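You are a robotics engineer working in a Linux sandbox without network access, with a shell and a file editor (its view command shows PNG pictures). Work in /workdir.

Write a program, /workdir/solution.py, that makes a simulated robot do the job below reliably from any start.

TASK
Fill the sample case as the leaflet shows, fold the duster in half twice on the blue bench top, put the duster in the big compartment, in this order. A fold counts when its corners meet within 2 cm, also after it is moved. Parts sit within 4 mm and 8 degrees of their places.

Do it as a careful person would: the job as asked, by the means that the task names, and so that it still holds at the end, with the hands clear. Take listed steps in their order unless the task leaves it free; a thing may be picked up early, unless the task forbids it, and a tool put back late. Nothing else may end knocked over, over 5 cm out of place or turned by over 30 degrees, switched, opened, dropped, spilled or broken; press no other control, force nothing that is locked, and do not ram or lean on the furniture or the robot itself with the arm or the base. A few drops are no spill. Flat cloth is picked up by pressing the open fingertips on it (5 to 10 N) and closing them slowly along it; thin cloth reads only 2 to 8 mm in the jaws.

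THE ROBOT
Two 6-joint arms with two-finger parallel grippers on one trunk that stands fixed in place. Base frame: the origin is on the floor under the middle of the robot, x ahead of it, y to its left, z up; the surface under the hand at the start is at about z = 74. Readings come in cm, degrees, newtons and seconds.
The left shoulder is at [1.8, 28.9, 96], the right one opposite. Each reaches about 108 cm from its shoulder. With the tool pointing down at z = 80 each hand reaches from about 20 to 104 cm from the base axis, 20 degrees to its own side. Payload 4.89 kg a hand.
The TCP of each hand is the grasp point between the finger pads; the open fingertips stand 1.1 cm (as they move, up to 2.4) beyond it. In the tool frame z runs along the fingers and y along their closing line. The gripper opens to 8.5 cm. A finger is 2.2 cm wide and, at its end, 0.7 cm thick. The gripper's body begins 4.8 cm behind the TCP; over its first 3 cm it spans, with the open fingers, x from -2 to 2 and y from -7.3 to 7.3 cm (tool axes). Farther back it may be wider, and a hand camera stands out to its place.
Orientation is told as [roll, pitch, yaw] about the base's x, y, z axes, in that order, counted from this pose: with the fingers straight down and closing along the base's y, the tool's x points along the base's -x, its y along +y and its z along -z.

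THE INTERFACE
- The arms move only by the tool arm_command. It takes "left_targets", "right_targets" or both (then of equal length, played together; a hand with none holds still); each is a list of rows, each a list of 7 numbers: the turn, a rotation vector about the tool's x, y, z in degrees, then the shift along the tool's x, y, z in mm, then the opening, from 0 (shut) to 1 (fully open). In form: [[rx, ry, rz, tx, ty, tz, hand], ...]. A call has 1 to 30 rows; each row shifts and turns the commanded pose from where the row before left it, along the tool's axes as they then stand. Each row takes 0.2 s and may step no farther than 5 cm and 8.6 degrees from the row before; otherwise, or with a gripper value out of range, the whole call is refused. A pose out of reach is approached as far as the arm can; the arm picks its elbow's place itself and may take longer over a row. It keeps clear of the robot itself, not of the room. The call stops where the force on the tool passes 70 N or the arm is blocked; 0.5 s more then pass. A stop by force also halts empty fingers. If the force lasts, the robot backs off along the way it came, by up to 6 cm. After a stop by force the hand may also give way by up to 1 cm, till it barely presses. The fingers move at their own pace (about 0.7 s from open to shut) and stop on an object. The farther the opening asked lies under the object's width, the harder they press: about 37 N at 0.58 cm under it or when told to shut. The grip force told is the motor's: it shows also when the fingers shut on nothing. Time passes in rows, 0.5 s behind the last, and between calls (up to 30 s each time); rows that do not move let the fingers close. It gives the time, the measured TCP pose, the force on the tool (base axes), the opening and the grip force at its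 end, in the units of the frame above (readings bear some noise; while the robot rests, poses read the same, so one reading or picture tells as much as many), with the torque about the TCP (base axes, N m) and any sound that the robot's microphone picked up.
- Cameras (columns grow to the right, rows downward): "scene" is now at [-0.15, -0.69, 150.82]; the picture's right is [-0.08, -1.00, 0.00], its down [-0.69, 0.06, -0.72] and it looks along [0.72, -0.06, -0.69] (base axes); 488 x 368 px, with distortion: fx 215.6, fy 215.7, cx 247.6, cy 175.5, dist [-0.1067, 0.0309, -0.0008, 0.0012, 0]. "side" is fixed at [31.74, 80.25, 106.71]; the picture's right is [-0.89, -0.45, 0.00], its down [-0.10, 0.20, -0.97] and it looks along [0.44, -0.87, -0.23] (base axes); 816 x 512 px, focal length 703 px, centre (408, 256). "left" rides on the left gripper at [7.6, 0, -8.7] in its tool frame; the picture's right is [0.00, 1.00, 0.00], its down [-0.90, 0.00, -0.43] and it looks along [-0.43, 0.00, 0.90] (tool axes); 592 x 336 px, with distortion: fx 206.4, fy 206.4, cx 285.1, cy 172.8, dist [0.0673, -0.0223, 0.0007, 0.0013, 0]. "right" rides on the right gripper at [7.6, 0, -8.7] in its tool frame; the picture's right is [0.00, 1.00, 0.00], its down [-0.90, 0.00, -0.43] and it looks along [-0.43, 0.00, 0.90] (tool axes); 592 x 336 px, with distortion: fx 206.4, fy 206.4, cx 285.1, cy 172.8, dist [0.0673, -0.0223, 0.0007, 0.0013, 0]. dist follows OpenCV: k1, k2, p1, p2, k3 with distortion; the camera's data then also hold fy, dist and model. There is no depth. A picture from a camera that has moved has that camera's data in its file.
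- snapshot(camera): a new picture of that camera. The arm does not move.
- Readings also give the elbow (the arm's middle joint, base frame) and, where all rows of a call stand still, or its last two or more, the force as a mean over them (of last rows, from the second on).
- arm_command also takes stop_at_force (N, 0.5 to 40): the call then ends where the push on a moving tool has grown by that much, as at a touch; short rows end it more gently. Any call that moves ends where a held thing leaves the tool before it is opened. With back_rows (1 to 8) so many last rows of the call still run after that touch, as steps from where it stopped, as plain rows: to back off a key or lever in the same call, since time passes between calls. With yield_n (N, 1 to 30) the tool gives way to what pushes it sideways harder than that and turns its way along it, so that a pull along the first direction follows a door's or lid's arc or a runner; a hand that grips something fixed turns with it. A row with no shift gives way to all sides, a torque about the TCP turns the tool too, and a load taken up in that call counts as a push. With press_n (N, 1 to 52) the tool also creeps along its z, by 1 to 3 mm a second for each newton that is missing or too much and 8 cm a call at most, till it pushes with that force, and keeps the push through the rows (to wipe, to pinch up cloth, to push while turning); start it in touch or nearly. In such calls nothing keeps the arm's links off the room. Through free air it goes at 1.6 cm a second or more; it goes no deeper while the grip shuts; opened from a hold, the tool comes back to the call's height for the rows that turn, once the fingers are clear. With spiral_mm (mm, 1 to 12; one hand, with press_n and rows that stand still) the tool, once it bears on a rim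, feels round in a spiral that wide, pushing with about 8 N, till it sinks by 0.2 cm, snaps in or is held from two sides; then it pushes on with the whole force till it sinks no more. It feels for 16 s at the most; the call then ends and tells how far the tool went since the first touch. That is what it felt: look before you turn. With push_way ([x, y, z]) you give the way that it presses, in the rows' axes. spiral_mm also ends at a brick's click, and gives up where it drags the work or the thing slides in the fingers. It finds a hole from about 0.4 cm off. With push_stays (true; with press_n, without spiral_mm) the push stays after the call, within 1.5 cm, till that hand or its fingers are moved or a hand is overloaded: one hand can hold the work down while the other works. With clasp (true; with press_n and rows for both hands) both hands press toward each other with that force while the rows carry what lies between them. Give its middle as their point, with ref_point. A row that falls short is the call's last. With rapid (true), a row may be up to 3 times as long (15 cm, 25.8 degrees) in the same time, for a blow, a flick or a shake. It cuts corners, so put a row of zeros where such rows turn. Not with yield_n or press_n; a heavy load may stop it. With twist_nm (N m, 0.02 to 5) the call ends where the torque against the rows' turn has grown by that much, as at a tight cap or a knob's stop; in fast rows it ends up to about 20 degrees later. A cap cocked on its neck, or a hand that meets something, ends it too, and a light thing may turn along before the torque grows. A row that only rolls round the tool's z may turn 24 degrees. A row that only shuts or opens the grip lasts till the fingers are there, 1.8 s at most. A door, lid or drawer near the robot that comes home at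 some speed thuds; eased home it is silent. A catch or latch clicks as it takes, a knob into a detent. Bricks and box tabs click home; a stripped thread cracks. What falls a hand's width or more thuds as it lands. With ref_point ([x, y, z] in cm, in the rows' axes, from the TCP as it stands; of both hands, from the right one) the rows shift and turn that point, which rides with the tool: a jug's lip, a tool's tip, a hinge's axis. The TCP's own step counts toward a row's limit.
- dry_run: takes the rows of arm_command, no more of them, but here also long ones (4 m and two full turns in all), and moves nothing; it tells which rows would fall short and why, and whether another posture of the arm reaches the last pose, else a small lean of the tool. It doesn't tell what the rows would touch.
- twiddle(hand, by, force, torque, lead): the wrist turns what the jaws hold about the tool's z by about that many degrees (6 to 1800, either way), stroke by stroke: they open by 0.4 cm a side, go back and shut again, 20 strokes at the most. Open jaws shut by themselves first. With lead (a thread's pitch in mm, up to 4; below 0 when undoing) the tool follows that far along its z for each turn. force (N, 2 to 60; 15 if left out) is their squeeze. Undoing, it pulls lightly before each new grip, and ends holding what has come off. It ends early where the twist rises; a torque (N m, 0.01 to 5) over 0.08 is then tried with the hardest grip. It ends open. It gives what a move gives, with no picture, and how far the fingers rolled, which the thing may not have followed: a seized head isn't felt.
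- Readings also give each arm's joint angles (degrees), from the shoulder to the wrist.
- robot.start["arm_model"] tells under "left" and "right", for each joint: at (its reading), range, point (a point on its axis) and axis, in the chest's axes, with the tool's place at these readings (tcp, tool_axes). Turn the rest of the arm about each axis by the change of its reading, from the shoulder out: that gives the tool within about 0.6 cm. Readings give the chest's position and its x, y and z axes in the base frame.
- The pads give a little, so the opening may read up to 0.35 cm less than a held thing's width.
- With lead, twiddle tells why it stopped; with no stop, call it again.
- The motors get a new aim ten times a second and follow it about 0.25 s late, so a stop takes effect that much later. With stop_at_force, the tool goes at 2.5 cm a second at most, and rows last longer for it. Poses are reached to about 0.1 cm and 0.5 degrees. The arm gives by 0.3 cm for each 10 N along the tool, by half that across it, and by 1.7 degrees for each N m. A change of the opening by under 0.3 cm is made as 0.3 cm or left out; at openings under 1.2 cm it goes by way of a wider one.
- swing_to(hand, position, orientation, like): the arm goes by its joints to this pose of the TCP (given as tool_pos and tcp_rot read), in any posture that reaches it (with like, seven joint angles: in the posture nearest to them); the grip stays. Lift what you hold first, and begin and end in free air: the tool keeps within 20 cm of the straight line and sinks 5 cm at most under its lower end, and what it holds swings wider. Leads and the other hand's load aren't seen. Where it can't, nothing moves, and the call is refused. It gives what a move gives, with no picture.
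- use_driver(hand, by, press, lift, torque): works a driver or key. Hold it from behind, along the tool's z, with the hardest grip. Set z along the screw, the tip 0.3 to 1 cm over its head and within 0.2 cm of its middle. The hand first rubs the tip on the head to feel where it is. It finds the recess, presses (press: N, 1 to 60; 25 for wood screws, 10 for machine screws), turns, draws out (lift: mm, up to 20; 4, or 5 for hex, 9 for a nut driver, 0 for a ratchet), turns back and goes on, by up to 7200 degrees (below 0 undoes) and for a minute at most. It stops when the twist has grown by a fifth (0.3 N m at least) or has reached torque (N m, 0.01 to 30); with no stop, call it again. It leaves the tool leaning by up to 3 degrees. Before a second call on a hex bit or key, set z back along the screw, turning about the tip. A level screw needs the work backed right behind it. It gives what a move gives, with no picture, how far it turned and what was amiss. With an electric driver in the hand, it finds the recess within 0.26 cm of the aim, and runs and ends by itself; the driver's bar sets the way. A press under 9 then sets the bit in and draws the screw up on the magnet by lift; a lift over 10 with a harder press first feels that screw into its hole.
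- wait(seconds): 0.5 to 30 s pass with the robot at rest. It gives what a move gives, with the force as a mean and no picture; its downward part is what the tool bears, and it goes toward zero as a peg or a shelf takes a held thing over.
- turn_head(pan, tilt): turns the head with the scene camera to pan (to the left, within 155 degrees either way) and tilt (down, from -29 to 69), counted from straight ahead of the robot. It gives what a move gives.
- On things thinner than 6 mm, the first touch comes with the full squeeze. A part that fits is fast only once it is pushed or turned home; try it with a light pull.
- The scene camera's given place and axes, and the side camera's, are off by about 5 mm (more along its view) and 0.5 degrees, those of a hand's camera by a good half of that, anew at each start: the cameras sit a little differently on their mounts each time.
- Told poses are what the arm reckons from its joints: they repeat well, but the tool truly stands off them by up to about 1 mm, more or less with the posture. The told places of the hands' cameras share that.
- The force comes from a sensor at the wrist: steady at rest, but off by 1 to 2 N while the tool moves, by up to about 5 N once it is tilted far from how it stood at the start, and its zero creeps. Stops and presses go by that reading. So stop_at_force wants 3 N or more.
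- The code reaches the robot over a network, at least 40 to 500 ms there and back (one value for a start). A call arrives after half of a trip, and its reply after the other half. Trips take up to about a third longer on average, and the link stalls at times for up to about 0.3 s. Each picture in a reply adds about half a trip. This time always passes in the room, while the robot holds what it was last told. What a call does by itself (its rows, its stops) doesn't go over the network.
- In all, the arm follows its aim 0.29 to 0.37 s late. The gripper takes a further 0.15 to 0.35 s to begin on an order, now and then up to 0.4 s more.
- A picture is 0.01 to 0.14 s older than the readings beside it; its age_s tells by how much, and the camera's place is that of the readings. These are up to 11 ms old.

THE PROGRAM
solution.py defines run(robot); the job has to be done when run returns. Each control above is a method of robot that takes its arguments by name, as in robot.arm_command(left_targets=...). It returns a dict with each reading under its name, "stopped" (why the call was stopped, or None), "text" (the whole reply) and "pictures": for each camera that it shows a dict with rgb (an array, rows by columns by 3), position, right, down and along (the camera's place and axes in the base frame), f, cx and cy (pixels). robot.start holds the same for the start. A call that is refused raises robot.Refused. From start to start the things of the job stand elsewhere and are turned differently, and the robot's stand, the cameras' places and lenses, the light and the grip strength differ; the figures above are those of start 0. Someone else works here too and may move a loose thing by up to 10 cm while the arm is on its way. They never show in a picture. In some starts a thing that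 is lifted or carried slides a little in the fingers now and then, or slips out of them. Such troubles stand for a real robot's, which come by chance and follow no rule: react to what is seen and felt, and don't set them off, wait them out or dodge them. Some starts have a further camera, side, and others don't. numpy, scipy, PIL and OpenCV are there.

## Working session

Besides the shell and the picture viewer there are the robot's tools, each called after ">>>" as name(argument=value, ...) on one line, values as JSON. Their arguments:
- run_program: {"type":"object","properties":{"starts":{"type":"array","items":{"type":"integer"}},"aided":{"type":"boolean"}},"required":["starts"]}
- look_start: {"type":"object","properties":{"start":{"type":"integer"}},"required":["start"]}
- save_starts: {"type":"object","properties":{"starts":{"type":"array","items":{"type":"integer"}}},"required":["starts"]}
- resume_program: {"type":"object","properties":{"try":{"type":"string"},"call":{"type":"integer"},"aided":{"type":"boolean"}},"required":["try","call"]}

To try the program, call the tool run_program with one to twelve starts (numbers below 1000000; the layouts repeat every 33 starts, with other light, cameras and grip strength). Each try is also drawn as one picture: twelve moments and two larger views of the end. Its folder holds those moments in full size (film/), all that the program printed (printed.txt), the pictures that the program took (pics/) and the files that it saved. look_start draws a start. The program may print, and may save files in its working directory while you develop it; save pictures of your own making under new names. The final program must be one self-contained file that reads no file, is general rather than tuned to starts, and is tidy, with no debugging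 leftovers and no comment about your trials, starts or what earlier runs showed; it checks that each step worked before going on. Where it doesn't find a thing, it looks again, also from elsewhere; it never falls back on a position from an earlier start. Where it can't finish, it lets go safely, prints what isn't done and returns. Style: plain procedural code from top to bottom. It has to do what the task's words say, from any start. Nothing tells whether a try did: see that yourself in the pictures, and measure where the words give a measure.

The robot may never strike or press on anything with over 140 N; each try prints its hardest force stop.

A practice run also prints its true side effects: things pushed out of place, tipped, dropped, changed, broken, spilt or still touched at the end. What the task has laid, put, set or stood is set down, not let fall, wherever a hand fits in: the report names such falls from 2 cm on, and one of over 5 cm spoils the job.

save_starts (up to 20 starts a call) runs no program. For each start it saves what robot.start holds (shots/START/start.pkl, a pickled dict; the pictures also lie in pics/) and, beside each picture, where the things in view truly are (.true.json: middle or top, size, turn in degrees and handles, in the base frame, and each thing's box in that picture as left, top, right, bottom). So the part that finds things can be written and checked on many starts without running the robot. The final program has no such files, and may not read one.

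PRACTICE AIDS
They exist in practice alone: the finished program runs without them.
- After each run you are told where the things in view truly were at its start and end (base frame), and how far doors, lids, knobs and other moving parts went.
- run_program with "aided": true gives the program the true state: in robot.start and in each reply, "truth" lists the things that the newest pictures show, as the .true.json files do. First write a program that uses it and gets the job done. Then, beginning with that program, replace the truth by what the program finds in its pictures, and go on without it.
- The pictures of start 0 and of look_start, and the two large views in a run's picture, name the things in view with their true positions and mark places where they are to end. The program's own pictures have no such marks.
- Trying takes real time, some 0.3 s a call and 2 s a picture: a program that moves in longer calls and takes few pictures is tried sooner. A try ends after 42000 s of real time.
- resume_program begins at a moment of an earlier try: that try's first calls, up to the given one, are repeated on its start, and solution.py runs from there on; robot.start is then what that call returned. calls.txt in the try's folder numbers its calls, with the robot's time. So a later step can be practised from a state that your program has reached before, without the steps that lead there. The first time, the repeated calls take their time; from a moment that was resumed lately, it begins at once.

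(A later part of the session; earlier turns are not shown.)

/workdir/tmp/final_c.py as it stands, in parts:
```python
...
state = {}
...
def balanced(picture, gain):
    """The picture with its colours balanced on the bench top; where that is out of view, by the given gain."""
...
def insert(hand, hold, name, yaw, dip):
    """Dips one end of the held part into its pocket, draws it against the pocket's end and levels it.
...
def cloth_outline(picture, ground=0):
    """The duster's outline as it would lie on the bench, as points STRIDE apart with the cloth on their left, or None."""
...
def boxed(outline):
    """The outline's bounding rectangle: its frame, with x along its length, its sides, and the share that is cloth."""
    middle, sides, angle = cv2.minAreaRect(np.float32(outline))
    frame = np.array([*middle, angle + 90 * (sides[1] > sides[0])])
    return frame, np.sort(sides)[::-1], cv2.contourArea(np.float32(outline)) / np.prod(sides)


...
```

```bash
cd /workdir && cat > dev/t50.py <<'EOF'
import glob, json, sys, pickle, cv2, numpy as np
sys.path.insert(0,'/workdir/tmp')
import final_c as S
def load(f):
    d=json.load(open(f[:-4]+'.json'))
    p={k:(np.array(v,float) if isinstance(v,list) else v) for k,v in d.items()}
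    p['rgb']=cv2.imread(f)[...,::-1].copy()
    return S.balanced(p,np.ones(3,np.float32))
S.state['front']=58.0
out={}
for run in sorted(glob.glob('runs/02[0-5]_*')+glob.glob('runs/030_*')):
    fs=[f for f in sorted(glob.glob(run+'/pics/*.png')) if 'scene' not in f and 'side' not in f][-26:]
    rec=[]
    for f in fs:
        d=json.load(open(f[:-4]+'.json'))
        if d['position'][2]<100 or d['along'][2]>-0.75: continue
        p=load(f); o=S.cloth_outline(p)
        if o is None: continue
        rec.append((f,o,p['position']))
    out[run]=rec
pickle.dump(out,open('tmp/outl.pkl','wb'))
for run,rec in out.items():
    s=''
    for f,o,pos in rec[-5:]:
        fr,sides,share=S.boxed(o)
        hull=cv2.convexHull(np.float32(o)); notch=max(cv2.pointPolygonTest(hull,tuple(map(float,q)),True) for q in o)
        s+=' | %s %4.1f %4.1f %.3f n%.2f'%(f.split('/')[-1][:5],*sides,share,notch)
    print(run[5:],s)
EOF
timeout 570 python3 dev/t50.py
```

```text
020_start100  | 406_r 30.5 14.9 0.951 n0.47 | 440_r 15.1 15.1 0.964 n0.27 | 442_r 15.2 15.0 0.957 n0.43 | 464_l 15.7 15.4 0.966 n0.33 | 467_r 16.1 15.7 0.961 n0.40
020_start101  | 445_l 30.1 14.8 0.958 n0.46 | 479_l 15.3 14.9 0.957 n0.36 | 482_r 15.6 14.9 0.949 n0.64 | 504_r 16.0 15.4 0.939 n0.40 | 506_r 16.0 15.9 0.940 n0.31
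020_start102  | 454_r 18.0 14.4 0.702 n1.28 | 504_r 22.6 15.8 0.817 n2.62 | 547_r 29.4 29.2 0.732 n4.38 | 594_r 28.5 28.4 0.589 n5.66 | 640_r 29.7 26.8 0.959 n0.57
020_start105  | 349_l 30.2 15.0 0.950 n0.34 | 384_l 15.4 15.2 0.969 n0.27 | 387_r 15.2 15.2 0.956 n0.37 | 410_l 16.0 15.5 0.964 n0.19 | 413_r 15.8 15.4 0.963 n0.23
020_start110  | 380_r 29.8 14.8 0.974 n0.20 | 413_r 15.2 14.9 0.963 n0.26 | 415_r 16.0 14.9 0.937 n0.60 | 437_l 16.1 15.3 0.960 n0.29 | 440_r 16.0 15.2 0.962 n0.30
020_start112  | 352_r 30.2 14.9 0.963 n0.35 | 387_r 15.3 15.1 0.965 n0.28 | 389_r 16.3 15.1 0.934 n0.70 | 410_l 16.1 15.0 0.969 n0.20 | 413_r 16.0 15.4 0.961 n0.23
020_start113  | 561_r 30.3 14.9 0.967 n0.34 | 595_r 15.4 15.3 0.964 n0.23 | 598_l 15.5 15.4 0.941 n0.53 | 620_l 15.9 15.5 0.955 n0.21 | 622_l 15.9 15.7 0.954 n0.21
020_start114  | 388_r 30.3 15.0 0.965 n0.26 | 422_r 15.4 15.2 0.967 n0.25 | 424_r 15.3 15.3 0.954 n0.58 | 446_r 16.1 15.1 0.937 n0.37 | 448_r 15.8 15.0 0.956 n0.20
020_start118  | 396_r 30.5 14.9 0.958 n0.46 | 430_r 15.2 15.1 0.968 n0.22 | 432_r 15.2 15.2 0.935 n0.58 | 454_l 15.8 15.2 0.969 n0.20 | 457_r 16.1 15.4 0.961 n0.18
020_start121  | 574_r 29.9 14.7 0.967 n0.25 | 607_r 15.3 15.2 0.968 n0.23 | 610_r 15.4 15.1 0.950 n0.54 | 630_l 16.0 15.5 0.965 n0.23 | 634_r 16.0 15.8 0.970 n0.23
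020_start122  | 453_r 29.8 14.7 0.959 n0.31 | 486_r 15.0 14.9 0.974 n0.20 | 490_l 15.2 14.9 0.955 n0.47 | 512_l 15.9 15.0 0.956 n0.24 | 514_l 15.6 15.2 0.963 n0.26
020_start125  | 460_r 30.3 14.8 0.962 n0.40 | 494_r 15.3 15.1 0.961 n0.32 | 497_l 15.2 15.2 0.946 n0.46 | 520_l 15.9 15.3 0.953 n0.31 | 522_l 16.0 15.5 0.947 n0.35
021_start132  | 498_l 30.1 15.0 0.964 n0.31 | 532_l 15.5 15.3 0.951 n0.48 | 535_r 15.7 15.1 0.954 n0.43 | 557_l 16.1 15.5 0.959 n0.30 | 600_l 29.9 29.8 0.963 n0.58
021_start136  | 571_l 14.9 14.9 0.979 n0.13 | 574_r 15.1 14.9 0.954 n0.48 | 596_r 15.8 15.4 0.969 n0.24 | 628_l 24.0 13.8 0.747 n1.02 | 644_l 17.6 14.0 0.744 n2.08
021_start137  | 384_r 29.8 14.9 0.966 n0.30 | 437_r 15.1 15.0 0.967 n0.30 | 439_r 15.6 15.0 0.937 n0.56 | 460_l 15.9 15.2 0.953 n0.22 | 511_r 25.8 13.3 0.789 n1.18
021_start140  | 351_l 29.9 14.9 0.969 n0.24 | 385_l 15.1 15.1 0.964 n0.26 | 388_r 15.9 15.0 0.944 n0.54 | 411_r 16.0 15.5 0.956 n0.30 | 457_l 29.8 27.6 0.899 n0.85
021_start144  | 373_r 29.8 14.7 0.953 n0.35 | 407_r 15.0 14.9 0.974 n0.21 | 409_r 15.6 15.0 0.948 n0.45 | 431_r 15.7 15.4 0.963 n0.22 | 476_r 14.9 11.7 0.702 n1.33
021_start153  | 474_r 29.3 14.6 0.969 n0.33 | 508_r 15.0 14.9 0.960 n0.21 | 511_l 15.6 15.3 0.947 n0.62 | 533_l 16.2 15.4 0.958 n0.28 | 591_r 30.2 12.3 0.707 n1.89
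021_start156  | 558_r 20.2 13.1 0.704 n1.99 | 595_r 22.2 17.3 0.616 n2.59 | 625_r 22.1 14.1 0.717 n1.28 | 673_r 26.4 24.8 0.541 n4.38 | 697_r 17.1 15.6 0.641 n1.92
021_start159  | 613_r 30.0 25.7 0.958 n0.53 | 638_r 30.1 15.0 0.977 n0.28 | 670_r 15.4 15.3 0.970 n0.24 | 673_l 16.3 15.2 0.950 n0.51 | 695_l 16.0 15.3 0.944 n0.28
021_start160  | 461_r 30.0 14.9 0.954 n0.41 | 494_r 15.4 15.0 0.950 n0.30 | 498_l 15.8 15.0 0.947 n0.48 | 520_l 16.4 15.3 0.935 n0.38 | 572_r 27.8 25.9 0.613 n3.97
021_start161  | 387_r 29.9 14.9 0.975 n0.21 | 421_r 15.1 14.9 0.981 n0.12 | 423_r 15.5 15.0 0.951 n0.62 | 445_l 15.5 14.4 0.959 n0.19 | 491_r 29.8 25.5 0.961 n0.66
021_start163  | 374_r 15.2 15.1 0.963 n0.28 | 377_l 16.2 15.0 0.937 n0.61 | 400_l 15.9 15.4 0.964 n0.25 | 444_r 30.7 25.4 0.803 n2.95 | 478_r 30.3 15.1 0.941 n0.52
021_start164  | 445_r 15.0 14.9 0.968 n0.27 | 447_r 15.7 14.9 0.949 n0.45 | 469_l 15.9 15.3 0.964 n0.24 | 479_l 16.3 15.7 0.940 n0.63 | 530_r 27.5 27.2 0.714 n2.82
022_start165  | 020_r 25.8 13.4 0.677 n3.53 | 022_r 25.6 12.6 0.646 n3.66 | 026_l 18.4 17.5 0.686 n1.56 | 034_l 17.8 15.9 0.670 n1.81 | 110_l 30.0 29.7 0.923 n2.85
022_start167  | 020_r 20.5 11.9 0.765 n2.28 | 022_r 21.5 12.4 0.777 n1.78 | 026_l 19.9 11.7 0.765 n2.31 | 034_l 19.6 11.7 0.731 n2.90 | 109_l 28.7 26.7 0.508 n1.69
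022_start169  | 020_r 21.3 14.2 0.771 n3.45 | 022_r 23.5 14.2 0.745 n4.85 | 026_l 19.4 14.7 0.787 n2.18 | 034_l 19.4 13.9 0.820 n3.17 | 110_l 29.5 25.3 0.954 n0.65
022_start171  | 020_r 20.5 13.9 0.710 n1.67 | 022_r 23.9 14.1 0.663 n2.25 | 026_l 20.1 14.5 0.691 n1.77 | 034_l 21.0 11.6 0.707 n1.48 | 105_l 30.1 29.5 0.874 n2.85
022_start172  | 020_r 18.4 15.4 0.727 n2.76 | 022_r 15.7 14.8 0.662 n3.53 | 026_l 18.7 15.5 0.741 n2.22 | 034_l 18.7 14.9 0.732 n2.33 | 105_l 30.0 24.7 0.817 n3.17
022_start173  | 020_r 20.0 12.1 0.701 n1.27 | 022_r 22.1 12.5 0.736 n1.38 | 026_l 21.5 11.8 0.700 n1.66 | 034_l 20.3 11.8 0.694 n1.66 | 102_l 30.9 25.7 0.861 n2.39
022_start174  | 019_r 21.0 14.9 0.688 n2.03 | 021_r 19.9 13.8 0.743 n2.43 | 025_l 20.6 14.8 0.700 n1.56 | 033_l 20.6 14.4 0.724 n1.00 | 109_l 29.3 29.1 0.895 n2.06
022_start175  | 020_r 21.5 15.3 0.634 n5.46 | 022_r 20.4 14.6 0.649 n2.51 | 026_l 18.4 16.8 0.695 n1.79 | 034_l 20.7 14.5 0.719 n1.04 | 115_l 25.0 24.6 0.628 n2.24
022_start181  | 017_r 18.8 14.2 0.695 n1.82 | 019_r 15.8 12.3 0.710 n1.11 | 023_l 18.5 13.4 0.741 n0.66 | 031_l 17.9 13.0 0.740 n0.90 | 101_l 29.2 28.9 0.761 n2.83
022_start182  | 019_r 17.2 12.3 0.742 n1.35 | 021_r 18.9 13.0 0.731 n1.27 | 025_l 20.3 12.5 0.703 n1.40 | 033_l 20.2 12.3 0.700 n1.62 | 105_l 29.5 29.0 0.797 n4.43
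022_start183  | 022_r 22.1 14.7 0.769 n2.52 | 026_l 16.9 15.1 0.762 n0.78 | 034_l 16.9 14.6 0.747 n1.06 | 047_l 22.2 11.8 0.689 n1.22 | 124_l 29.8 29.6 0.973 n0.36
022_start185  | 017_r 20.7 12.0 0.715 n1.94 | 020_r 23.3 12.4 0.681 n2.85 | 024_l 19.2 11.9 0.726 n1.25 | 032_l 19.6 12.1 0.701 n1.82 | 114_l 29.4 23.6 0.964 n0.46
023_start198  | 022_r 27.4 12.8 0.637 n3.78 | 026_l 18.0 17.2 0.684 n1.55 | 034_l 17.5 15.7 0.673 n1.74 | 108_l 26.8 24.8 0.693 n2.60 | 161_l 28.9 25.5 0.793 n4.68
023_start200  | 020_r 20.5 11.9 0.747 n2.34 | 023_r 21.7 12.6 0.769 n1.84 | 027_l 19.7 11.6 0.760 n2.34 | 035_l 19.4 11.7 0.727 n2.90 | 112_l 29.5 25.2 0.911 n0.76
023_start202  | 022_r 23.5 14.0 0.734 n5.06 | 026_l 19.5 14.8 0.784 n2.23 | 034_l 19.5 13.9 0.820 n3.19 | 114_l 36.5 18.4 0.480 n3.61 | 126_l 36.1 17.9 0.489 n3.61
023_start204  | 021_r 26.9 14.8 0.690 n1.76 | 025_l 19.8 14.4 0.688 n1.81 | 033_l 20.9 11.6 0.705 n1.42 | 114_l 20.6 16.9 0.693 n2.38 | 162_l 29.6 29.3 0.964 n0.54
023_start205  | 020_r 18.6 15.7 0.725 n2.85 | 022_r 20.5 16.5 0.672 n3.77 | 026_l 18.7 15.7 0.739 n2.85 | 034_l 18.7 14.9 0.734 n2.35 | 116_l 28.8 26.6 0.839 n2.95
023_start206  | 022_r 21.6 12.1 0.732 n1.29 | 026_l 21.1 11.7 0.697 n1.63 | 034_l 20.1 11.7 0.690 n1.71 | 099_l 21.6 17.3 0.768 n1.29 | 147_l 29.4 25.7 0.496 n6.06
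023_start207  | 021_r 21.2 14.3 0.756 n2.77 | 025_l 18.8 17.1 0.698 n1.58 | 033_l 21.1 14.7 0.724 n1.00 | 103_l 26.6 13.3 0.648 n3.39 | 157_l 30.1 29.8 0.923 n1.69
023_start208  | 020_r 21.2 15.3 0.645 n5.32 | 022_r 20.1 14.4 0.656 n2.43 | 026_l 18.5 16.7 0.697 n1.69 | 034_l 20.7 14.5 0.724 n1.01 | 129_l 29.6 25.4 0.965 n0.43
023_start214  | 017_r 19.1 14.4 0.694 n1.77 | 020_r 20.1 15.7 0.671 n1.47 | 024_l 18.1 13.1 0.741 n0.68 | 032_l 17.7 12.7 0.741 n0.89 | 113_l 29.7 26.4 0.930 n0.75
023_start215  | 149_l 29.6 26.2 0.520 n2.38 | 161_l 29.6 26.2 0.517 n2.36 | 172_l 29.3 26.4 0.514 n2.27 | 183_l 29.9 25.9 0.516 n2.40 | 195_l 29.7 25.9 0.519 n2.46
023_start223  | 020_r 18.2 13.7 0.718 n0.78 | 022_r 20.4 15.0 0.684 n1.39 | 026_l 18.4 15.5 0.701 n0.79 | 034_l 19.0 13.1 0.698 n0.74 | 130_l 29.7 29.5 0.494 n2.40
023_start228  | 020_r 23.1 11.7 0.697 n1.84 | 022_r 25.6 12.2 0.722 n2.08 | 026_l 18.6 13.8 0.744 n1.01 | 034_l 18.8 12.2 0.726 n0.75 | 144_l 29.4 27.2 0.570 n0.82
024_start300  | 540_r 30.2 15.0 0.965 n0.33 | 574_r 15.2 15.2 0.973 n0.17 | 577_l 15.8 15.2 0.963 n0.24 | 599_l 16.0 15.0 0.949 n0.38 | 601_l 15.7 15.2 0.957 n0.22
024_start301  | 806_l 29.9 26.0 0.924 n0.82 | 828_l 17.4 14.6 0.699 n2.36 | 875_l 30.6 12.8 0.778 n1.56 | 919_l 29.7 29.2 0.878 n1.29 | 957_l 30.1 14.6 0.944 n0.47
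024_start302  | 365_r 30.2 14.9 0.978 n0.31 | 400_r 15.2 14.9 0.970 n0.30 | 402_r 15.9 15.0 0.949 n0.43 | 423_l 16.0 15.4 0.952 n0.25 | 426_r 16.1 15.6 0.954 n0.31
024_start303  | 399_l 29.8 14.7 0.981 n0.19 | 433_l 15.3 15.2 0.952 n0.40 | 436_r 15.4 15.2 0.928 n0.42 | 459_l 15.7 15.7 0.948 n0.20 | 462_r 15.9 15.5 0.946 n0.25
024_start304  | 385_l 30.1 14.9 0.963 n0.36 | 419_l 15.4 14.9 0.971 n0.19 | 423_r 15.7 14.9 0.958 n0.34 | 445_r 16.4 15.0 0.954 n0.17 | 447_r 16.6 15.3 0.961 n0.21
024_start305  | 474_l 29.9 14.8 0.972 n0.24 | 508_l 15.3 15.2 0.967 n0.28 | 511_r 15.7 15.4 0.944 n0.53 | 533_r 16.3 15.8 0.957 n0.25 | 535_r 16.3 15.9 0.960 n0.35
024_start306  | 355_l 30.3 14.9 0.955 n0.37 | 390_l 15.0 15.0 0.969 n0.17 | 393_r 15.8 15.2 0.968 n0.30 | 415_l 15.7 15.2 0.964 n0.19 | 419_r 16.2 15.6 0.955 n0.20
024_start307  | 483_l 30.2 14.9 0.949 n0.47 | 517_l 15.1 14.8 0.970 n0.29 | 520_r 15.5 15.0 0.964 n0.44 | 542_r 16.0 15.5 0.962 n0.30 | 545_r 15.9 15.8 0.963 n0.30
024_start308  | 400_r 30.1 14.9 0.967 n0.32 | 434_r 15.1 15.0 0.987 n0.12 | 436_r 15.4 15.0 0.950 n0.56 | 458_l 16.1 15.2 0.980 n0.20 | 461_r 16.2 15.4 0.968 n0.22
024_start309  | 886_r 29.5 14.8 0.950 n0.39 | 918_r 15.0 14.8 0.965 n0.19 | 920_r 15.8 14.9 0.934 n0.63 | 941_r 15.7 15.6 0.939 n0.28 | 943_r 15.9 15.7 0.933 n0.31
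024_start310  | 412_r 29.9 14.8 0.970 n0.32 | 446_r 15.2 15.1 0.961 n0.28 | 448_r 15.8 15.2 0.951 n0.48 | 469_l 15.9 15.5 0.960 n0.20 | 472_r 15.7 15.5 0.955 n0.22
024_start311  | 405_r 29.9 14.7 0.958 n0.40 | 437_r 15.1 15.0 0.966 n0.19 | 440_l 15.3 15.1 0.937 n0.58 | 462_l 15.9 15.1 0.957 n0.31 | 464_l 15.9 15.3 0.966 n0.22
025_start312  | 396_r 30.3 15.0 0.966 n0.30 | 429_r 15.5 15.2 0.956 n0.30 | 432_r 15.6 15.4 0.937 n0.63 | 453_r 15.9 15.3 0.946 n0.24 | 455_r 15.9 15.4 0.946 n0.36
025_start313  | 341_l 29.6 14.8 0.975 n0.27 | 376_l 15.1 15.0 0.966 n0.25 | 379_r 16.2 15.1 0.946 n0.72 | 402_r 16.3 15.7 0.956 n0.30 | 404_r 16.4 16.1 0.964 n0.23
025_start314  | 522_l 29.8 14.7 0.958 n0.38 | 555_l 14.9 14.9 0.973 n0.27 | 558_r 15.5 15.3 0.963 n0.33 | 581_r 16.5 15.6 0.921 n0.59 | 583_r 16.2 15.9 0.924 n0.24
025_start315  | 359_l 29.3 14.5 0.978 n0.19 | 406_l 14.8 14.8 0.978 n0.23 | 410_r 15.4 15.2 0.957 n0.51 | 432_r 16.2 15.5 0.962 n0.24 | 434_r 16.1 15.6 0.961 n0.33
025_start316  | 459_r 29.8 14.7 0.964 n0.31 | 492_r 15.2 14.9 0.960 n0.18 | 494_r 15.6 14.8 0.931 n0.76 | 515_l 16.1 14.5 0.935 n0.40 | 518_r 16.0 14.3 0.942 n0.41
025_start317  | 371_l 29.5 14.6 0.983 n0.20 | 406_l 15.2 15.1 0.957 n0.31 | 409_r 15.4 15.4 0.931 n0.72 | 432_r 15.8 15.2 0.944 n0.31 | 434_r 15.8 15.1 0.948 n0.44
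025_start318  | 435_r 29.9 14.8 0.974 n0.24 | 469_r 15.0 15.0 0.976 n0.17 | 472_l 15.7 15.0 0.961 n0.30 | 494_l 16.0 15.6 0.971 n0.14 | 496_l 16.1 15.7 0.968 n0.22
025_start319  | 505_r 29.8 14.8 0.960 n0.44 | 539_r 15.0 14.9 0.972 n0.27 | 541_r 15.7 15.0 0.944 n0.36 | 562_l 16.1 14.8 0.961 n0.23 | 565_r 16.0 15.2 0.959 n0.28
025_start320  | 537_r 30.5 15.1 0.960 n0.30 | 583_r 15.5 15.4 0.972 n0.18 | 586_l 15.7 15.1 0.956 n0.58 | 608_l 16.3 16.0 0.957 n0.25 | 610_l 16.3 16.2 0.946 n0.35
025_start321  | 828_r 30.1 14.9 0.980 n0.16 | 873_r 15.4 15.3 0.959 n0.28 | 875_r 15.8 15.2 0.959 n0.49 | 896_l 16.2 15.7 0.961 n0.21 | 899_r 16.1 15.9 0.954 n0.30
025_start322  | 470_l 30.1 14.8 0.963 n0.28 | 503_l 15.4 15.0 0.964 n0.22 | 507_r 15.6 15.5 0.931 n0.66 | 529_l 15.9 15.7 0.961 n0.19 | 532_r 16.3 16.1 0.938 n0.36
025_start323  | 415_r 30.2 14.9 0.944 n0.38 | 448_r 15.1 15.0 0.960 n0.26 | 451_l 15.1 15.1 0.949 n0.54 | 474_l 15.7 15.0 0.953 n0.38 | 476_l 15.9 15.2 0.947 n0.47
030_start324  | 433_r 30.0 14.9 0.975 n0.22 | 466_r 15.5 15.2 0.971 n0.29 | 470_l 15.9 15.5 0.941 n0.40 | 492_l 16.3 15.7 0.951 n0.18 | 494_l 16.2 15.8 0.958 n0.16
030_start325  | 419_r 29.9 14.6 0.981 n0.20 | 453_r 15.1 15.1 0.968 n0.23 | 456_l 15.8 15.1 0.959 n0.42 | 479_l 15.9 15.1 0.967 n0.24 | 481_l 15.9 15.2 0.962 n0.26
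030_start326  | 357_r 30.3 15.1 0.957 n0.33 | 391_r 15.3 15.2 0.962 n0.24 | 393_r 15.4 15.2 0.951 n0.30 | 415_l 16.0 14.8 0.956 n0.37 | 418_r 16.4 15.0 0.952 n0.42
030_start327  | 371_l 30.3 15.8 0.929 n0.39 | 405_l 15.8 15.0 0.961 n0.22 | 408_r 17.1 14.9 0.936 n0.48 | 430_r 16.4 15.8 0.925 n0.40 | 433_r 16.4 16.0 0.916 n0.43
030_start328  | 468_r 30.1 14.7 0.969 n0.22 | 502_r 15.4 15.2 0.959 n0.42 | 505_l 15.8 15.3 0.952 n0.41 | 528_l 16.2 15.1 0.949 n0.29 | 530_l 16.4 15.9 0.926 n0.27
030_start329  | 358_r 30.1 14.8 0.954 n0.46 | 391_r 15.1 15.0 0.973 n0.18 | 393_r 15.4 15.1 0.957 n0.52 | 415_l 16.2 15.0 0.957 n0.26 | 418_r 16.0 14.9 0.959 n0.33
030_start330  | 344_l 29.6 14.7 0.979 n0.20 | 378_l 15.2 15.1 0.966 n0.21 | 381_r 15.9 15.4 0.940 n0.62 | 404_l 16.1 15.7 0.957 n0.33 | 407_r 16.5 16.5 0.945 n0.53
030_start331  | 431_r 30.2 14.8 0.969 n0.18 | 465_r 15.1 14.9 0.976 n0.22 | 467_r 16.0 14.9 0.945 n0.44 | 488_l 16.0 15.5 0.961 n0.24 | 492_r 15.9 15.9 0.966 n0.21
030_start332  | 549_l 29.9 14.9 0.964 n0.28 | 583_l 15.2 15.0 0.974 n0.21 | 586_r 15.2 15.2 0.963 n0.40 | 608_r 15.8 15.5 0.956 n0.30 | 610_r 16.0 15.8 0.956 n0.24
030_start333  | 931_r 29.4 14.6 0.979 n0.19 | 964_r 15.0 15.0 0.963 n0.28 | 967_l 16.1 15.0 0.938 n0.64 | 989_l 16.2 14.9 0.949 n0.25 | 991_l 16.0 15.2 0.954 n0.26
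030_start334  | 481_l 30.1 14.8 0.968 n0.22 | 515_l 15.2 15.0 0.963 n0.20 | 518_r 15.5 15.0 0.955 n0.47 | 540_r 16.2 15.7 0.960 n0.25 | 542_r 16.2 16.0 0.963 n0.20
030_start335  | 391_r 30.0 14.9 0.962 n0.38 | 425_r 15.3 15.0 0.967 n0.23 | 427_r 16.2 15.0 0.929 n0.77 | 449_l 16.1 15.4 0.945 n0.26 | 452_r 16.0 15.5 0.948 n0.21
```

```bash
cd /workdir && sed -n 1,75p dev/main.py; grep -h -i -E "box|stage|shape" runs/02[01]_*/printed.txt | head -20
```

```text
# ---------------------------------------------------------------- the job

def shaped(outline, folds, slack):
    """Whether the outline is that of the duster lying flat, or neatly folded this many times."""
    _, sides, share = boxed(outline)
    fit(outline, folds)
    if not folds:
        return share * np.prod(sides) > 540 and faces_robot(outline)
    return abs(sides - (DUSTER / folds, DUSTER / 2)).max() < 0.9 + slack and share > 0.9 - slack / 10


def stowed(outline, slack):
    """Whether the outline is that of the folded duster, lying in the big compartment."""
    fit(outline, 3)
    inside = abs(within(state['case'], outline) - PLACE['duster']) < COMPARTMENT + 0.5
    # Lying higher than the bench, it looks a little larger.
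    return inside.all() and abs(boxed(outline)[1] / 1.04 - DUSTER / 2).max() < 1.1 + slack


def clear_hands():
    """Lays down whatever the hands hold, and parks them."""
    if 'front' in state:
        put_down()
    for hand in HANDS:
        if state['opening'][hand] == 0 and gap(hand) > 0.5:
            go(hand, at_height(where(hand), BENCH), step=0.5, stop_at_force=3.5)
            let_go(hand, gap(hand) + 1.6)
        park(hand)


def attempt(step, *arguments):
    """Runs a step. If a move is refused or a picture cannot be read, the hands are cleared and the step has failed."""
    try:
        return step(*arguments)
    except (state['robot'].Refused, ValueError, IndexError, cv2.error) as trouble:
        log('TROUBLE', __import__('traceback').format_exc())
        print(f'{step.__name__} was broken off: {trouble}')
        clear_hands()
        return False


def fill_case():
    """Puts the parts in, in the leaflet's order."""
    for _ in range(3):
        for name in empty_pockets():
            state['vain'] = []
            for _ in range(10):
                part = find_part(name) if state['now']['time_s'] < PATIENCE else None
                if part is None:
                    break
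                if attempt(put_in, name, part):
                    state['seated'].add(name)
                    break
        check_parts()
        if not empty_pockets():
            return


def fold_and_stow():
    """Spreads the duster, folds it twice and stows it, beginning anew where it looks wrong."""
    done = tries = 0
    slack = 0.0
    while True:
        clear_hands()
        outline = find_duster(done == 3)
        log('== attempt', 0, min(done, 2))
        if outline is None:
            state['stage'] = 0
            return
        right = tries < 2 and (stowed(outline, slack) if done == 3 else shaped(outline, done, slack))
        state['stage'] = done if right else 0
        if state['stage'] == 3 or (not right and state['now']['time_s'] > PATIENCE):
            return
    undone += ['the duster is not folded twice'] * (state['stage'] < 2)
    undone += ['the duster is not folded twice'] * (state['stage'] < 2)
    undone += ['the duster is not folded twice'] * (state['stage'] < 2)
    undone += ['the duster is not folded twice'] * (state['stage'] < 2)
    undone += ['the duster is not folded twice'] * (state['stage'] < 2)
    undone += ['the duster is not folded twice'] * (state['stage'] < 2)
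    undone += ['the duster is not folded twice'] * (state['stage'] < 2)
    undone += ['the duster is not folded twice'] * (state['stage'] < 2)
    undone += ['the duster is not folded twice'] * (state['stage'] < 2)
    undone += ['the duster is not folded twice'] * (state['stage'] < 2)
    undone += ['the duster is not folded twice'] * (state['stage'] < 2)
```

```bash
cd /workdir && for f in const core see parts clsee cloth main; do cmp dev/$f.py dev/${f}_v10.py; done; cat dev/wrap.py; echo ------; cat dev/wrap6.py; echo -----; cat dev/dbg.py
```

```text
def fit(outline, folds):
    log('== box', folds, *boxed(outline))
    C = tcorners() if duster() else np.zeros((4, 3))
    if folds: log('== fit', np.array(fold_measures(outline)), np.array([np.linalg.norm((C[a] - C[b])[:2]) for a, b in ((0, 1), (2, 3), (1, 2), (3, 0), (0, 2), (1, 3))]), np.ptp(C[:, 2]))
_run = run
def run(robot):
    LIMIT[:] = (1300, 8000)
    try:
        _run(robot)
    except OutOfTime:
        log('out of time')
------

def fit(outline, folds): pass
def tell(name):
    for t in state['now'].get('truth') or []:
        if name.split()[0] in t['name']: log('   TRUE', {k: v for k, v in t.items() if k not in ('box', 'name')})
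def run(robot):
    LIMIT[:] = (robot.start['time_s'] + 330, 3300)
    init(robot)
    state['seated'] = set(STICKS)
    try:
        find_case()
        for hand in HANDS: calibrate(hand)
        state['seated'] = set(PARTS)
        check_parts()
        log('todo', empty_pockets())
        fill_case()
        log('== RESULT', empty_pockets(), state['now']['time_s'], int(time.time() - T0))
        clear_hands()
    except OutOfTime:
        log('out of time')
-----

import pickle, time, os
T0 = time.time()
def log(*a):
    with open('log.txt', 'a') as f:
        print(*[np.round(x, 2).tolist() if isinstance(x, (np.ndarray, float)) else x for x in a], file=f)
def truth(name):
    return [t for t in state['now'].get('truth') or [] if t['name'] == name]
def duster():
    t = truth('duster'); return t[0] if t else None
def tcorners():
    return np.array(duster()['own_corners'])
def rep(tag, *hands):
    st = state['now']; d = duster()
    log(tag, '#%d' % state.get('n', 0), 't', st['time_s'], 'real', int(time.time() - T0), *[x for h in hands for x in (h[0], np.round(where(h), 1), 'F', st[h + '_wrist_force'], 'gap', gap(h))], (st['stopped'] or '')[:20], d and (d['own_corners'], d['lies_open'], d.get('top_z')))
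_call = call
LIMIT = [900, 4000]
class OutOfTime(Exception): pass
def call(name, **kw):
    if state['now']['time_s'] > LIMIT[0] or time.time() - T0 > LIMIT[1]: raise OutOfTime()
    r = _call(name, **kw)
    state['n'] = state.get('n', 0) + 1
    if name == 'snapshot':
        pickle.dump({'pic': r['pictures'][kw['camera']], 'now': {k: v for k, v in state['now'].items() if k not in ('pictures', 'text', 'arm_model')}, 'error': {k: v.copy() for k, v in state['error'].items()}, 'front': state.get('front'), 'case': state['case']}, open('s%03d_%s.pkl' % (state['n'], kw['camera']), 'wb'))
    if r.get('stopped') and 'as much as was asked' not in r['stopped']: log('   stopped:', r['stopped'][:100].replace('the force on the tool changed by as much as was asked','touch').split(';')[0])
    return r
DEBUG = 0
def init(robot):
    state.update(robot=robot, now=dict(robot.start), case=None, parts={}, seated=set(), hindered=set(), fallen={}, vain=[], missed=[], side='left',
                 error={h: np.zeros(6) for h in (*HANDS, 'scene')}, gain={h: np.ones(3, np.float32) for h in (*HANDS, 'scene')})
    state['opening'] = {h: (robot.start[h + '_finger_gap'] if robot.start[h + '_grip_force'] < 5 else 0) for h in HANDS}


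def fold_measures(outline):
    """The folded duster's width along the bench's edge, and its depth near each of its two sides."""
    frame = boxed(outline)[0]
    frame[2] = wrap(frame[2], 90)
    depth, side = within(frame, outline).T
    return np.ptp(side), *(np.ptp(depth[abs(side - end) < 2.5]) for end in (side.max(), side.min()))
```

```bash
cd /workdir && grep -h -E "== box [123]" runs/01[789]_*/log.txt runs/02[01]_*/log.txt | python3 -c "
import sys,re,numpy as np
R={1:[],2:[],3:[]}
for l in sys.stdin:
    v=[float(x) for x in re.findall(r'-?\d+\.?\d*',l)]
    R[int(v[0])].append(v[4:7])
for k,r in R.items():
    r=np.array(r); print(k,len(r))
    for j in range(3): print('  ',np.sort(r[:,j]).tolist())
"; grep -E "== (box|fit) [123]?" runs/02[01]_*/log.txt | grep -A1 -E "box [123]" | cut -c6-170 | head -90
```

```text
1 58
   [29.61, 29.69, 29.7, 29.76, 29.77, 29.77, 29.77, 29.78, 29.78, 29.79, 29.8, 29.81, 29.81, 29.85, 29.87, 29.88, 29.88, 29.88, 29.88, 29.89, 29.89, 29.9, 29.9, 29.9, 29.91, 29.91, 29.94, 29.94, 29.95, 29.97, 30.01, 30.02, 30.03, 30.03, 30.04, 30.05, 30.07, 30.11, 30.13, 30.14, 30.14, 30.24, 30.24, 30.24, 30.25, 30.25, 30.25, 30.25, 30.33, 30.35, 30.35, 30.37, 30.45, 30.48, 30.59, 30.61, 30.61, 30.61]
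   [14.64, 14.69, 14.7, 14.72, 14.72, 14.72, 14.74, 14.75, 14.76, 14.77, 14.77, 14.79, 14.79, 14.79, 14.79, 14.79, 14.81, 14.81, 14.81, 14.82, 14.82, 14.82, 14.82, 14.83, 14.84, 14.84, 14.84, 14.85, 14.85, 14.85, 14.85, 14.85, 14.86, 14.87, 14.87, 14.88, 14.88, 14.88, 14.88, 14.88, 14.88, 14.89, 14.89, 14.9, 14.91, 14.92, 14.92, 14.93, 14.93, 14.94, 14.94, 15.0, 15.07, 15.11, 15.17, 15.35, 15.47, 15.97]
   [0.94, 0.94, 0.94, 0.94, 0.95, 0.95, 0.95, 0.95, 0.95, 0.95, 0.95, 0.95, 0.95, 0.95, 0.95, 0.95, 0.95, 0.96, 0.96, 0.96, 0.96, 0.96, 0.96, 0.96, 0.96, 0.96, 0.96, 0.96, 0.96, 0.96, 0.96, 0.97, 0.97, 0.97, 0.97, 0.97, 0.97, 0.97, 0.97, 0.97, 0.97, 0.97, 0.97, 0.97, 0.97, 0.97, 0.97, 0.97, 0.97, 0.97, 0.97, 0.97, 0.97, 0.98, 0.98, 0.98, 0.98, 0.98]
2 63
   [14.9, 15.0, 15.0, 15.01, 15.02, 15.05, 15.06, 15.07, 15.09, 15.11, 15.12, 15.12, 15.12, 15.12, 15.12, 15.12, 15.13, 15.15, 15.15, 15.15, 15.16, 15.17, 15.18, 15.19, 15.22, 15.23, 15.23, 15.23, 15.24, 15.25, 15.25, 15.25, 15.27, 15.27, 15.27, 15.28, 15.28, 15.3, 15.3, 15.31, 15.32, 15.34, 15.34, 15.36, 15.36, 15.37, 15.38, 15.39, 15.46, 15.55, 15.58, 15.62, 15.92, 15.96, 15.97, 16.2, 16.25, 16.36, 16.5, 16.92, 16.92, 17.15, 17.66]
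   [12.98, 13.38, 13.4, 13.56, 14.24, 14.28, 14.35, 14.69, 14.76, 14.79, 14.82, 14.83, 14.85, 14.86, 14.9, 14.9, 14.91, 14.93, 14.94, 14.94, 14.95, 14.95, 14.95, 14.96, 14.96, 14.96, 14.96, 14.96, 14.97, 14.97, 14.99, 15.0, 15.0, 15.0, 15.0, 15.0, 15.03, 15.04, 15.04, 15.04, 15.05, 15.07, 15.07, 15.08, 15.08, 15.08, 15.08, 15.08, 15.09, 15.09, 15.1, 15.11, 15.11, 15.11, 15.12, 15.13, 15.13, 15.13, 15.15, 15.16, 15.17, 15.2, 15.44]
   [0.87, 0.87, 0.9, 0.9, 0.91, 0.92, 0.93, 0.93, 0.93, 0.93, 0.95, 0.95, 0.95, 0.95, 0.96, 0.96, 0.96, 0.96, 0.96, 0.96, 0.96, 0.96, 0.96, 0.96, 0.96, 0.96, 0.96, 0.96, 0.96, 0.96, 0.96, 0.96, 0.96, 0.96, 0.96, 0.96, 0.97, 0.97, 0.97, 0.97, 0.97, 0.97, 0.97, 0.97, 0.97, 0.97, 0.97, 0.97, 0.97, 0.97, 0.97, 0.97, 0.97, 0.97, 0.97, 0.97, 0.97, 0.98, 0.98, 0.98, 0.98, 0.98, 0.98]
3 39
   [15.64, 15.77, 15.77, 15.81, 15.83, 15.84, 15.84, 15.86, 15.87, 15.87, 15.87, 15.89, 15.91, 15.91, 15.92, 15.94, 15.94, 15.95, 15.96, 15.96, 15.97, 15.97, 15.99, 16.02, 16.03, 16.06, 16.06, 16.08, 16.08, 16.13, 16.14, 16.19, 16.21, 16.22, 16.23, 16.24, 16.25, 16.36, 16.39]
   [14.81, 14.96, 15.0, 15.0, 15.09, 15.11, 15.18, 15.2, 15.24, 15.25, 15.25, 15.27, 15.31, 15.34, 15.35, 15.36, 15.36, 15.37, 15.37, 15.38, 15.44, 15.47, 15.47, 15.48, 15.49, 15.5, 15.53, 15.53, 15.54, 15.54, 15.58, 15.6, 15.62, 15.65, 15.71, 15.71, 15.73, 15.86, 15.97]
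   [0.93, 0.93, 0.94, 0.94, 0.94, 0.94, 0.94, 0.95, 0.95, 0.95, 0.95, 0.95, 0.95, 0.95, 0.95, 0.95, 0.96, 0.96, 0.96, 0.96, 0.96, 0.96, 0.96, 0.96, 0.96, 0.96, 0.96, 0.96, 0.96, 0.96, 0.96, 0.96, 0.97, 0.97, 0.97, 0.97, 0.97, 0.97, 0.97]
020_start100/log.txt:== box 1 [68.52, -34.14, 88.93] [30.25, 14.85] 0.95
020_start100/log.txt:== fit [30.25, 14.67, 14.66] [0.81, 0.32, 29.0, 28.8, 29.1, 28.7] 0.2
020_start100/log.txt:== box 2 [68.21, -26.42, 85.03] [15.01, 14.95] 0.97
020_start100/log.txt:== fit [15.01, 14.95, 14.72] [0.89, 0.61, 1.0, 0.91, 0.36, 1.03] 0.5
020_start100/log.txt:== box 3 [82.26, 8.85, 86.29] [15.64, 15.37] 0.97
020_start100/log.txt:== fit [15.64, 15.35, 15.26] [0.81, 0.32, 1.04, 0.45, 0.32, 0.9] 0.5

020_start101/log.txt:== box 1 [72.65, 26.28, 92.89] [30.35, 14.91] 0.96
020_start101/log.txt:== fit [30.35, 14.78, 14.43] [28.86, 29.1, 0.36, 1.43, 28.55, 29.41] 1.0
020_start101/log.txt:== box 2 [72.93, 20.62, 92.23] [15.3, 14.95] 0.96
020_start101/log.txt:== fit [15.3, 14.95, 14.78] [0.32, 1.55, 0.89, 1.0, 0.58, 0.7] 1.2
020_start101/log.txt:== box 3 [92.73, -11.31, 87.95] [16.14, 15.48] 0.94
020_start101/log.txt:== fit [16.14, 14.7, 15.48] [0.22, 1.3, 0.54, 0.9, 0.4, 0.82] 0.8

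020_start105/log.txt:== box 1 [67.72, 35.26, 91.02] [30.24, 14.9] 0.95
020_start105/log.txt:== fit [30.24, 14.79, 14.55] [0.51, 0.22, 28.82, 29.0, 28.9, 28.91] 0.4
020_start105/log.txt:== box 2 [68.67, 28.64, 3.56] [15.25, 15.13] 0.97
020_start105/log.txt:== fit [15.13, 15.05, 15.05] [0.36, 0.1, 0.45, 0.0, 0.1, 0.36] 0.5
020_start105/log.txt:== box 3 [74.15, 5.23, 82.46] [15.87, 15.37] 0.97
020_start105/log.txt:== fit [15.87, 15.2, 15.36] [0.22, 0.28, 0.36, 0.2, 0.45, 0.1] 0.5

020_start110/log.txt:== box 1 [68.79, -28.36, 91.0] [29.89, 14.86] 0.97
020_start110/log.txt:== fit [29.89, 14.73, 14.67] [29.41, 29.4, 0.4, 0.6, 29.4, 29.4] 0.2
020_start110/log.txt:== box 2 [68.57, -22.04, 94.6] [15.27, 14.97] 0.96
020_start110/log.txt:== fit [15.27, 14.93, 14.93] [0.61, 0.63, 0.73, 0.51, 0.32, 0.1] 0.5
020_start110/log.txt:== box 3 [69.91, 9.45, 88.27] [16.02, 15.25] 0.96
020_start110/log.txt:== fit [16.02, 15.05, 15.25] [0.63, 0.51, 0.61, 0.54, 0.1, 0.1] 0.5

020_start112/log.txt:== box 1 [68.25, -29.75, 92.2] [30.05, 14.87] 0.96
020_start112/log.txt:== fit [30.05, 14.65, 14.58] [29.01, 29.02, 0.3, 0.42, 29.31, 28.72] 0.6
020_start112/log.txt:== box 2 [68.53, -22.88, 94.37] [15.27, 15.09] 0.96
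020_start112/log.txt:== fit [15.27, 15.09, 14.84] [0.22, 0.5, 0.2, 0.4, 0.41, 0.36] 1.1
020_start112/log.txt:== box 3 [76.54, 8.46, 90.0] [16.08, 15.0] 0.96
020_start112/log.txt:== fit [16.08, 14.76, 15.0] [0.32, 0.42, 0.14, 0.14, 0.28, 0.45] 1.3

020_start113/log.txt:== box 1 [69.85, -16.85, 88.36] [30.02, 14.84] 0.97
020_start113/log.txt:== fit [30.02, 14.57, 14.58] [0.61, 1.03, 27.8, 29.31, 28.4, 28.71] 1.9
020_start113/log.txt:== box 2 [67.98, -10.37, 178.03] [15.28, 15.15] 0.97
020_start113/log.txt:== fit [15.15, 15.14, 15.05] [0.3, 0.28, 0.63, 0.5, 0.36, 0.8] 1.3
020_start113/log.txt:== box 3 [73.56, 20.27, 89.31] [15.77, 15.54] 0.96
020_start113/log.txt:== fit [15.77, 15.49, 15.01] [0.22, 0.2, 0.36, 0.32, 0.14, 0.54] 1.2

020_start114/log.txt:== box 1 [69.75, -33.94, 88.27] [29.95, 14.84] 0.97
020_start114/log.txt:== fit [29.95, 14.56, 14.67] [0.67, 0.0, 28.7, 29.31, 29.31, 28.7] 0.3
020_start114/log.txt:== box 2 [67.93, -26.93, 174.65] [15.24, 15.08] 0.97
020_start114/log.txt:== fit [15.08, 15.24, 14.96] [0.85, 0.41, 0.45, 0.8, 0.41, 0.3] 0.7
020_start114/log.txt:== box 3 [75.38, -3.78, 95.3] [15.95, 14.96] 0.94
020_start114/log.txt:== fit [15.95, 13.88, 14.96] [0.92, 0.0, 0.5, 0.63, 0.63, 0.5] 0.6

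020_start118/log.txt:== box 1 [68.47, -30.45, 89.68] [30.37, 14.85] 0.96
020_start118/log.txt:== fit [30.37, 14.76, 14.43] [0.85, 0.51, 29.01, 28.81, 28.7, 29.1] 1.3
020_start118/log.txt:== box 2 [68.96, -22.95, 92.66] [15.16, 15.1] 0.96
020_start118/log.txt:== fit [15.16, 15.1, 14.68] [0.51, 0.58, 0.89, 0.2, 0.42, 0.32] 1.5
020_start118/log.txt:== box 3 [73.43, 8.15, 91.94] [15.84, 15.25] 0.97
020_start118/log.txt:== fit [15.84, 15.25, 14.9] [0.32, 0.45, 0.81, 0.22, 0.5, 0.5] 0.9

020_start121/log.txt:== box 1 [69.05, -29.01, 89.05] [29.85, 14.69] 0.97
020_start121/log.txt:== fit [29.85, 14.42, 14.53] [28.61, 28.1, 0.6, 0.81, 28.01, 28.7] 0.8
020_start121/log.txt:== box 2 [68.36, -22.23, 88.93] [15.15, 15.11] 0.97
020_start121/log.txt:== fit [15.15, 15.02, 14.9] [0.36, 0.67, 0.28, 0.76, 0.1, 0.41] 1.0
020_start121/log.txt:== box 3 [80.94, 13.93, 97.9] [15.83, 15.38] 0.97
020_start121/log.txt:== fit [15.83, 15.33, 15.32] [0.3, 0.76, 0.22, 0.71, 0.28, 0.54] 1.1

020_start122/log.txt:== box 1 [68.28, -13.16, 89.42] [29.89, 14.79] 0.96
020_start122/log.txt:== fit [29.89, 14.53, 14.53] [0.85, 0.42, 29.11, 29.12, 29.43, 28.8] 0.2
020_start122/log.txt:== box 2 [68.5, -5.91, 88.18] [15.09, 14.94] 0.98
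020_start122/log.txt:== fit [15.09, 14.91, 14.74] [0.45, 0.67, 0.22, 0.76, 0.61, 0.51] 0.6
020_start122/log.txt:== box 3 [78.03, 16.76, 93.01] [15.87, 15.0] 0.95
020_start122/log.txt:== fit [15.87, 14.42, 14.87] [0.14, 0.61, 0.14, 0.61, 0.2, 0.5] 0.8

020_start125/log.txt:== box 1 [73.28, -25.15, 89.43] [30.13, 14.72] 0.97
020_start125/log.txt:== fit [30.13, 14.5, 14.54] [0.63, 1.02, 29.31, 28.5, 29.5, 28.31] 1.0
020_start125/log.txt:== box 2 [72.6, -18.63, 91.66] [15.27, 14.96] 0.96
020_start125/log.txt:== fit [15.27, 14.88, 14.88] [0.81, 0.5, 0.0, 1.26, 0.81, 0.5] 1.0
020_start125/log.txt:== box 3 [75.72, 12.31, 87.27] [16.03, 15.31] 0.95
020_start125/log.txt:== fit [16.03, 15.23, 15.0] [0.85, 0.32, 0.22, 1.33, 1.02, 0.5] 1.0

021_start132/log.txt:== box 1 [68.62, 39.23, 90.26] [29.91, 14.89] 0.97
021_start132/log.txt:== fit [29.91, 14.53, 14.89] [29.2, 28.7, 0.42, 0.2, 28.9, 29.0] 0.3
021_start132/log.txt:== box 2 [68.02, 31.93, 96.35] [15.37, 15.16] 0.95
021_start132/log.txt:== fit [15.37, 15.16, 14.9] [0.41, 0.41, 0.54, 0.22, 0.63, 0.32] 0.5
021_start132/log.txt:== box 3 [87.43, 5.41, 76.43] [15.96, 15.36] 0.96
021_start132/log.txt:== fit [15.96, 15.12, 15.34] [0.22, 0.51, 0.51, 0.22, 0.73, 0.0] 0.6

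021_start136/log.txt:== box 1 [68.72, 38.19, 86.5] [29.81, 14.94] 0.95
021_start136/log.txt:== fit [29.81, 14.49, 14.7] [0.67, 0.9, 28.65, 27.42, 28.32, 27.75] 1.3
021_start136/log.txt:== box 2 [69.46, 29.85, 0.0] [15.0, 15.0] 0.98
021_start136/log.txt:== fit [15.0, 15.0, 14.88] [0.64, 0.54, 0.41, 0.36, 0.32, 0.63] 0.9
021_start136/log.txt:== box 3 [84.99, -3.37, 82.13] [15.87, 15.44] 0.97
021_start136/log.txt:== fit [15.87, 15.32, 15.39] [0.64, 0.41, 0.2, 0.63, 0.54, 0.61] 1.0
```

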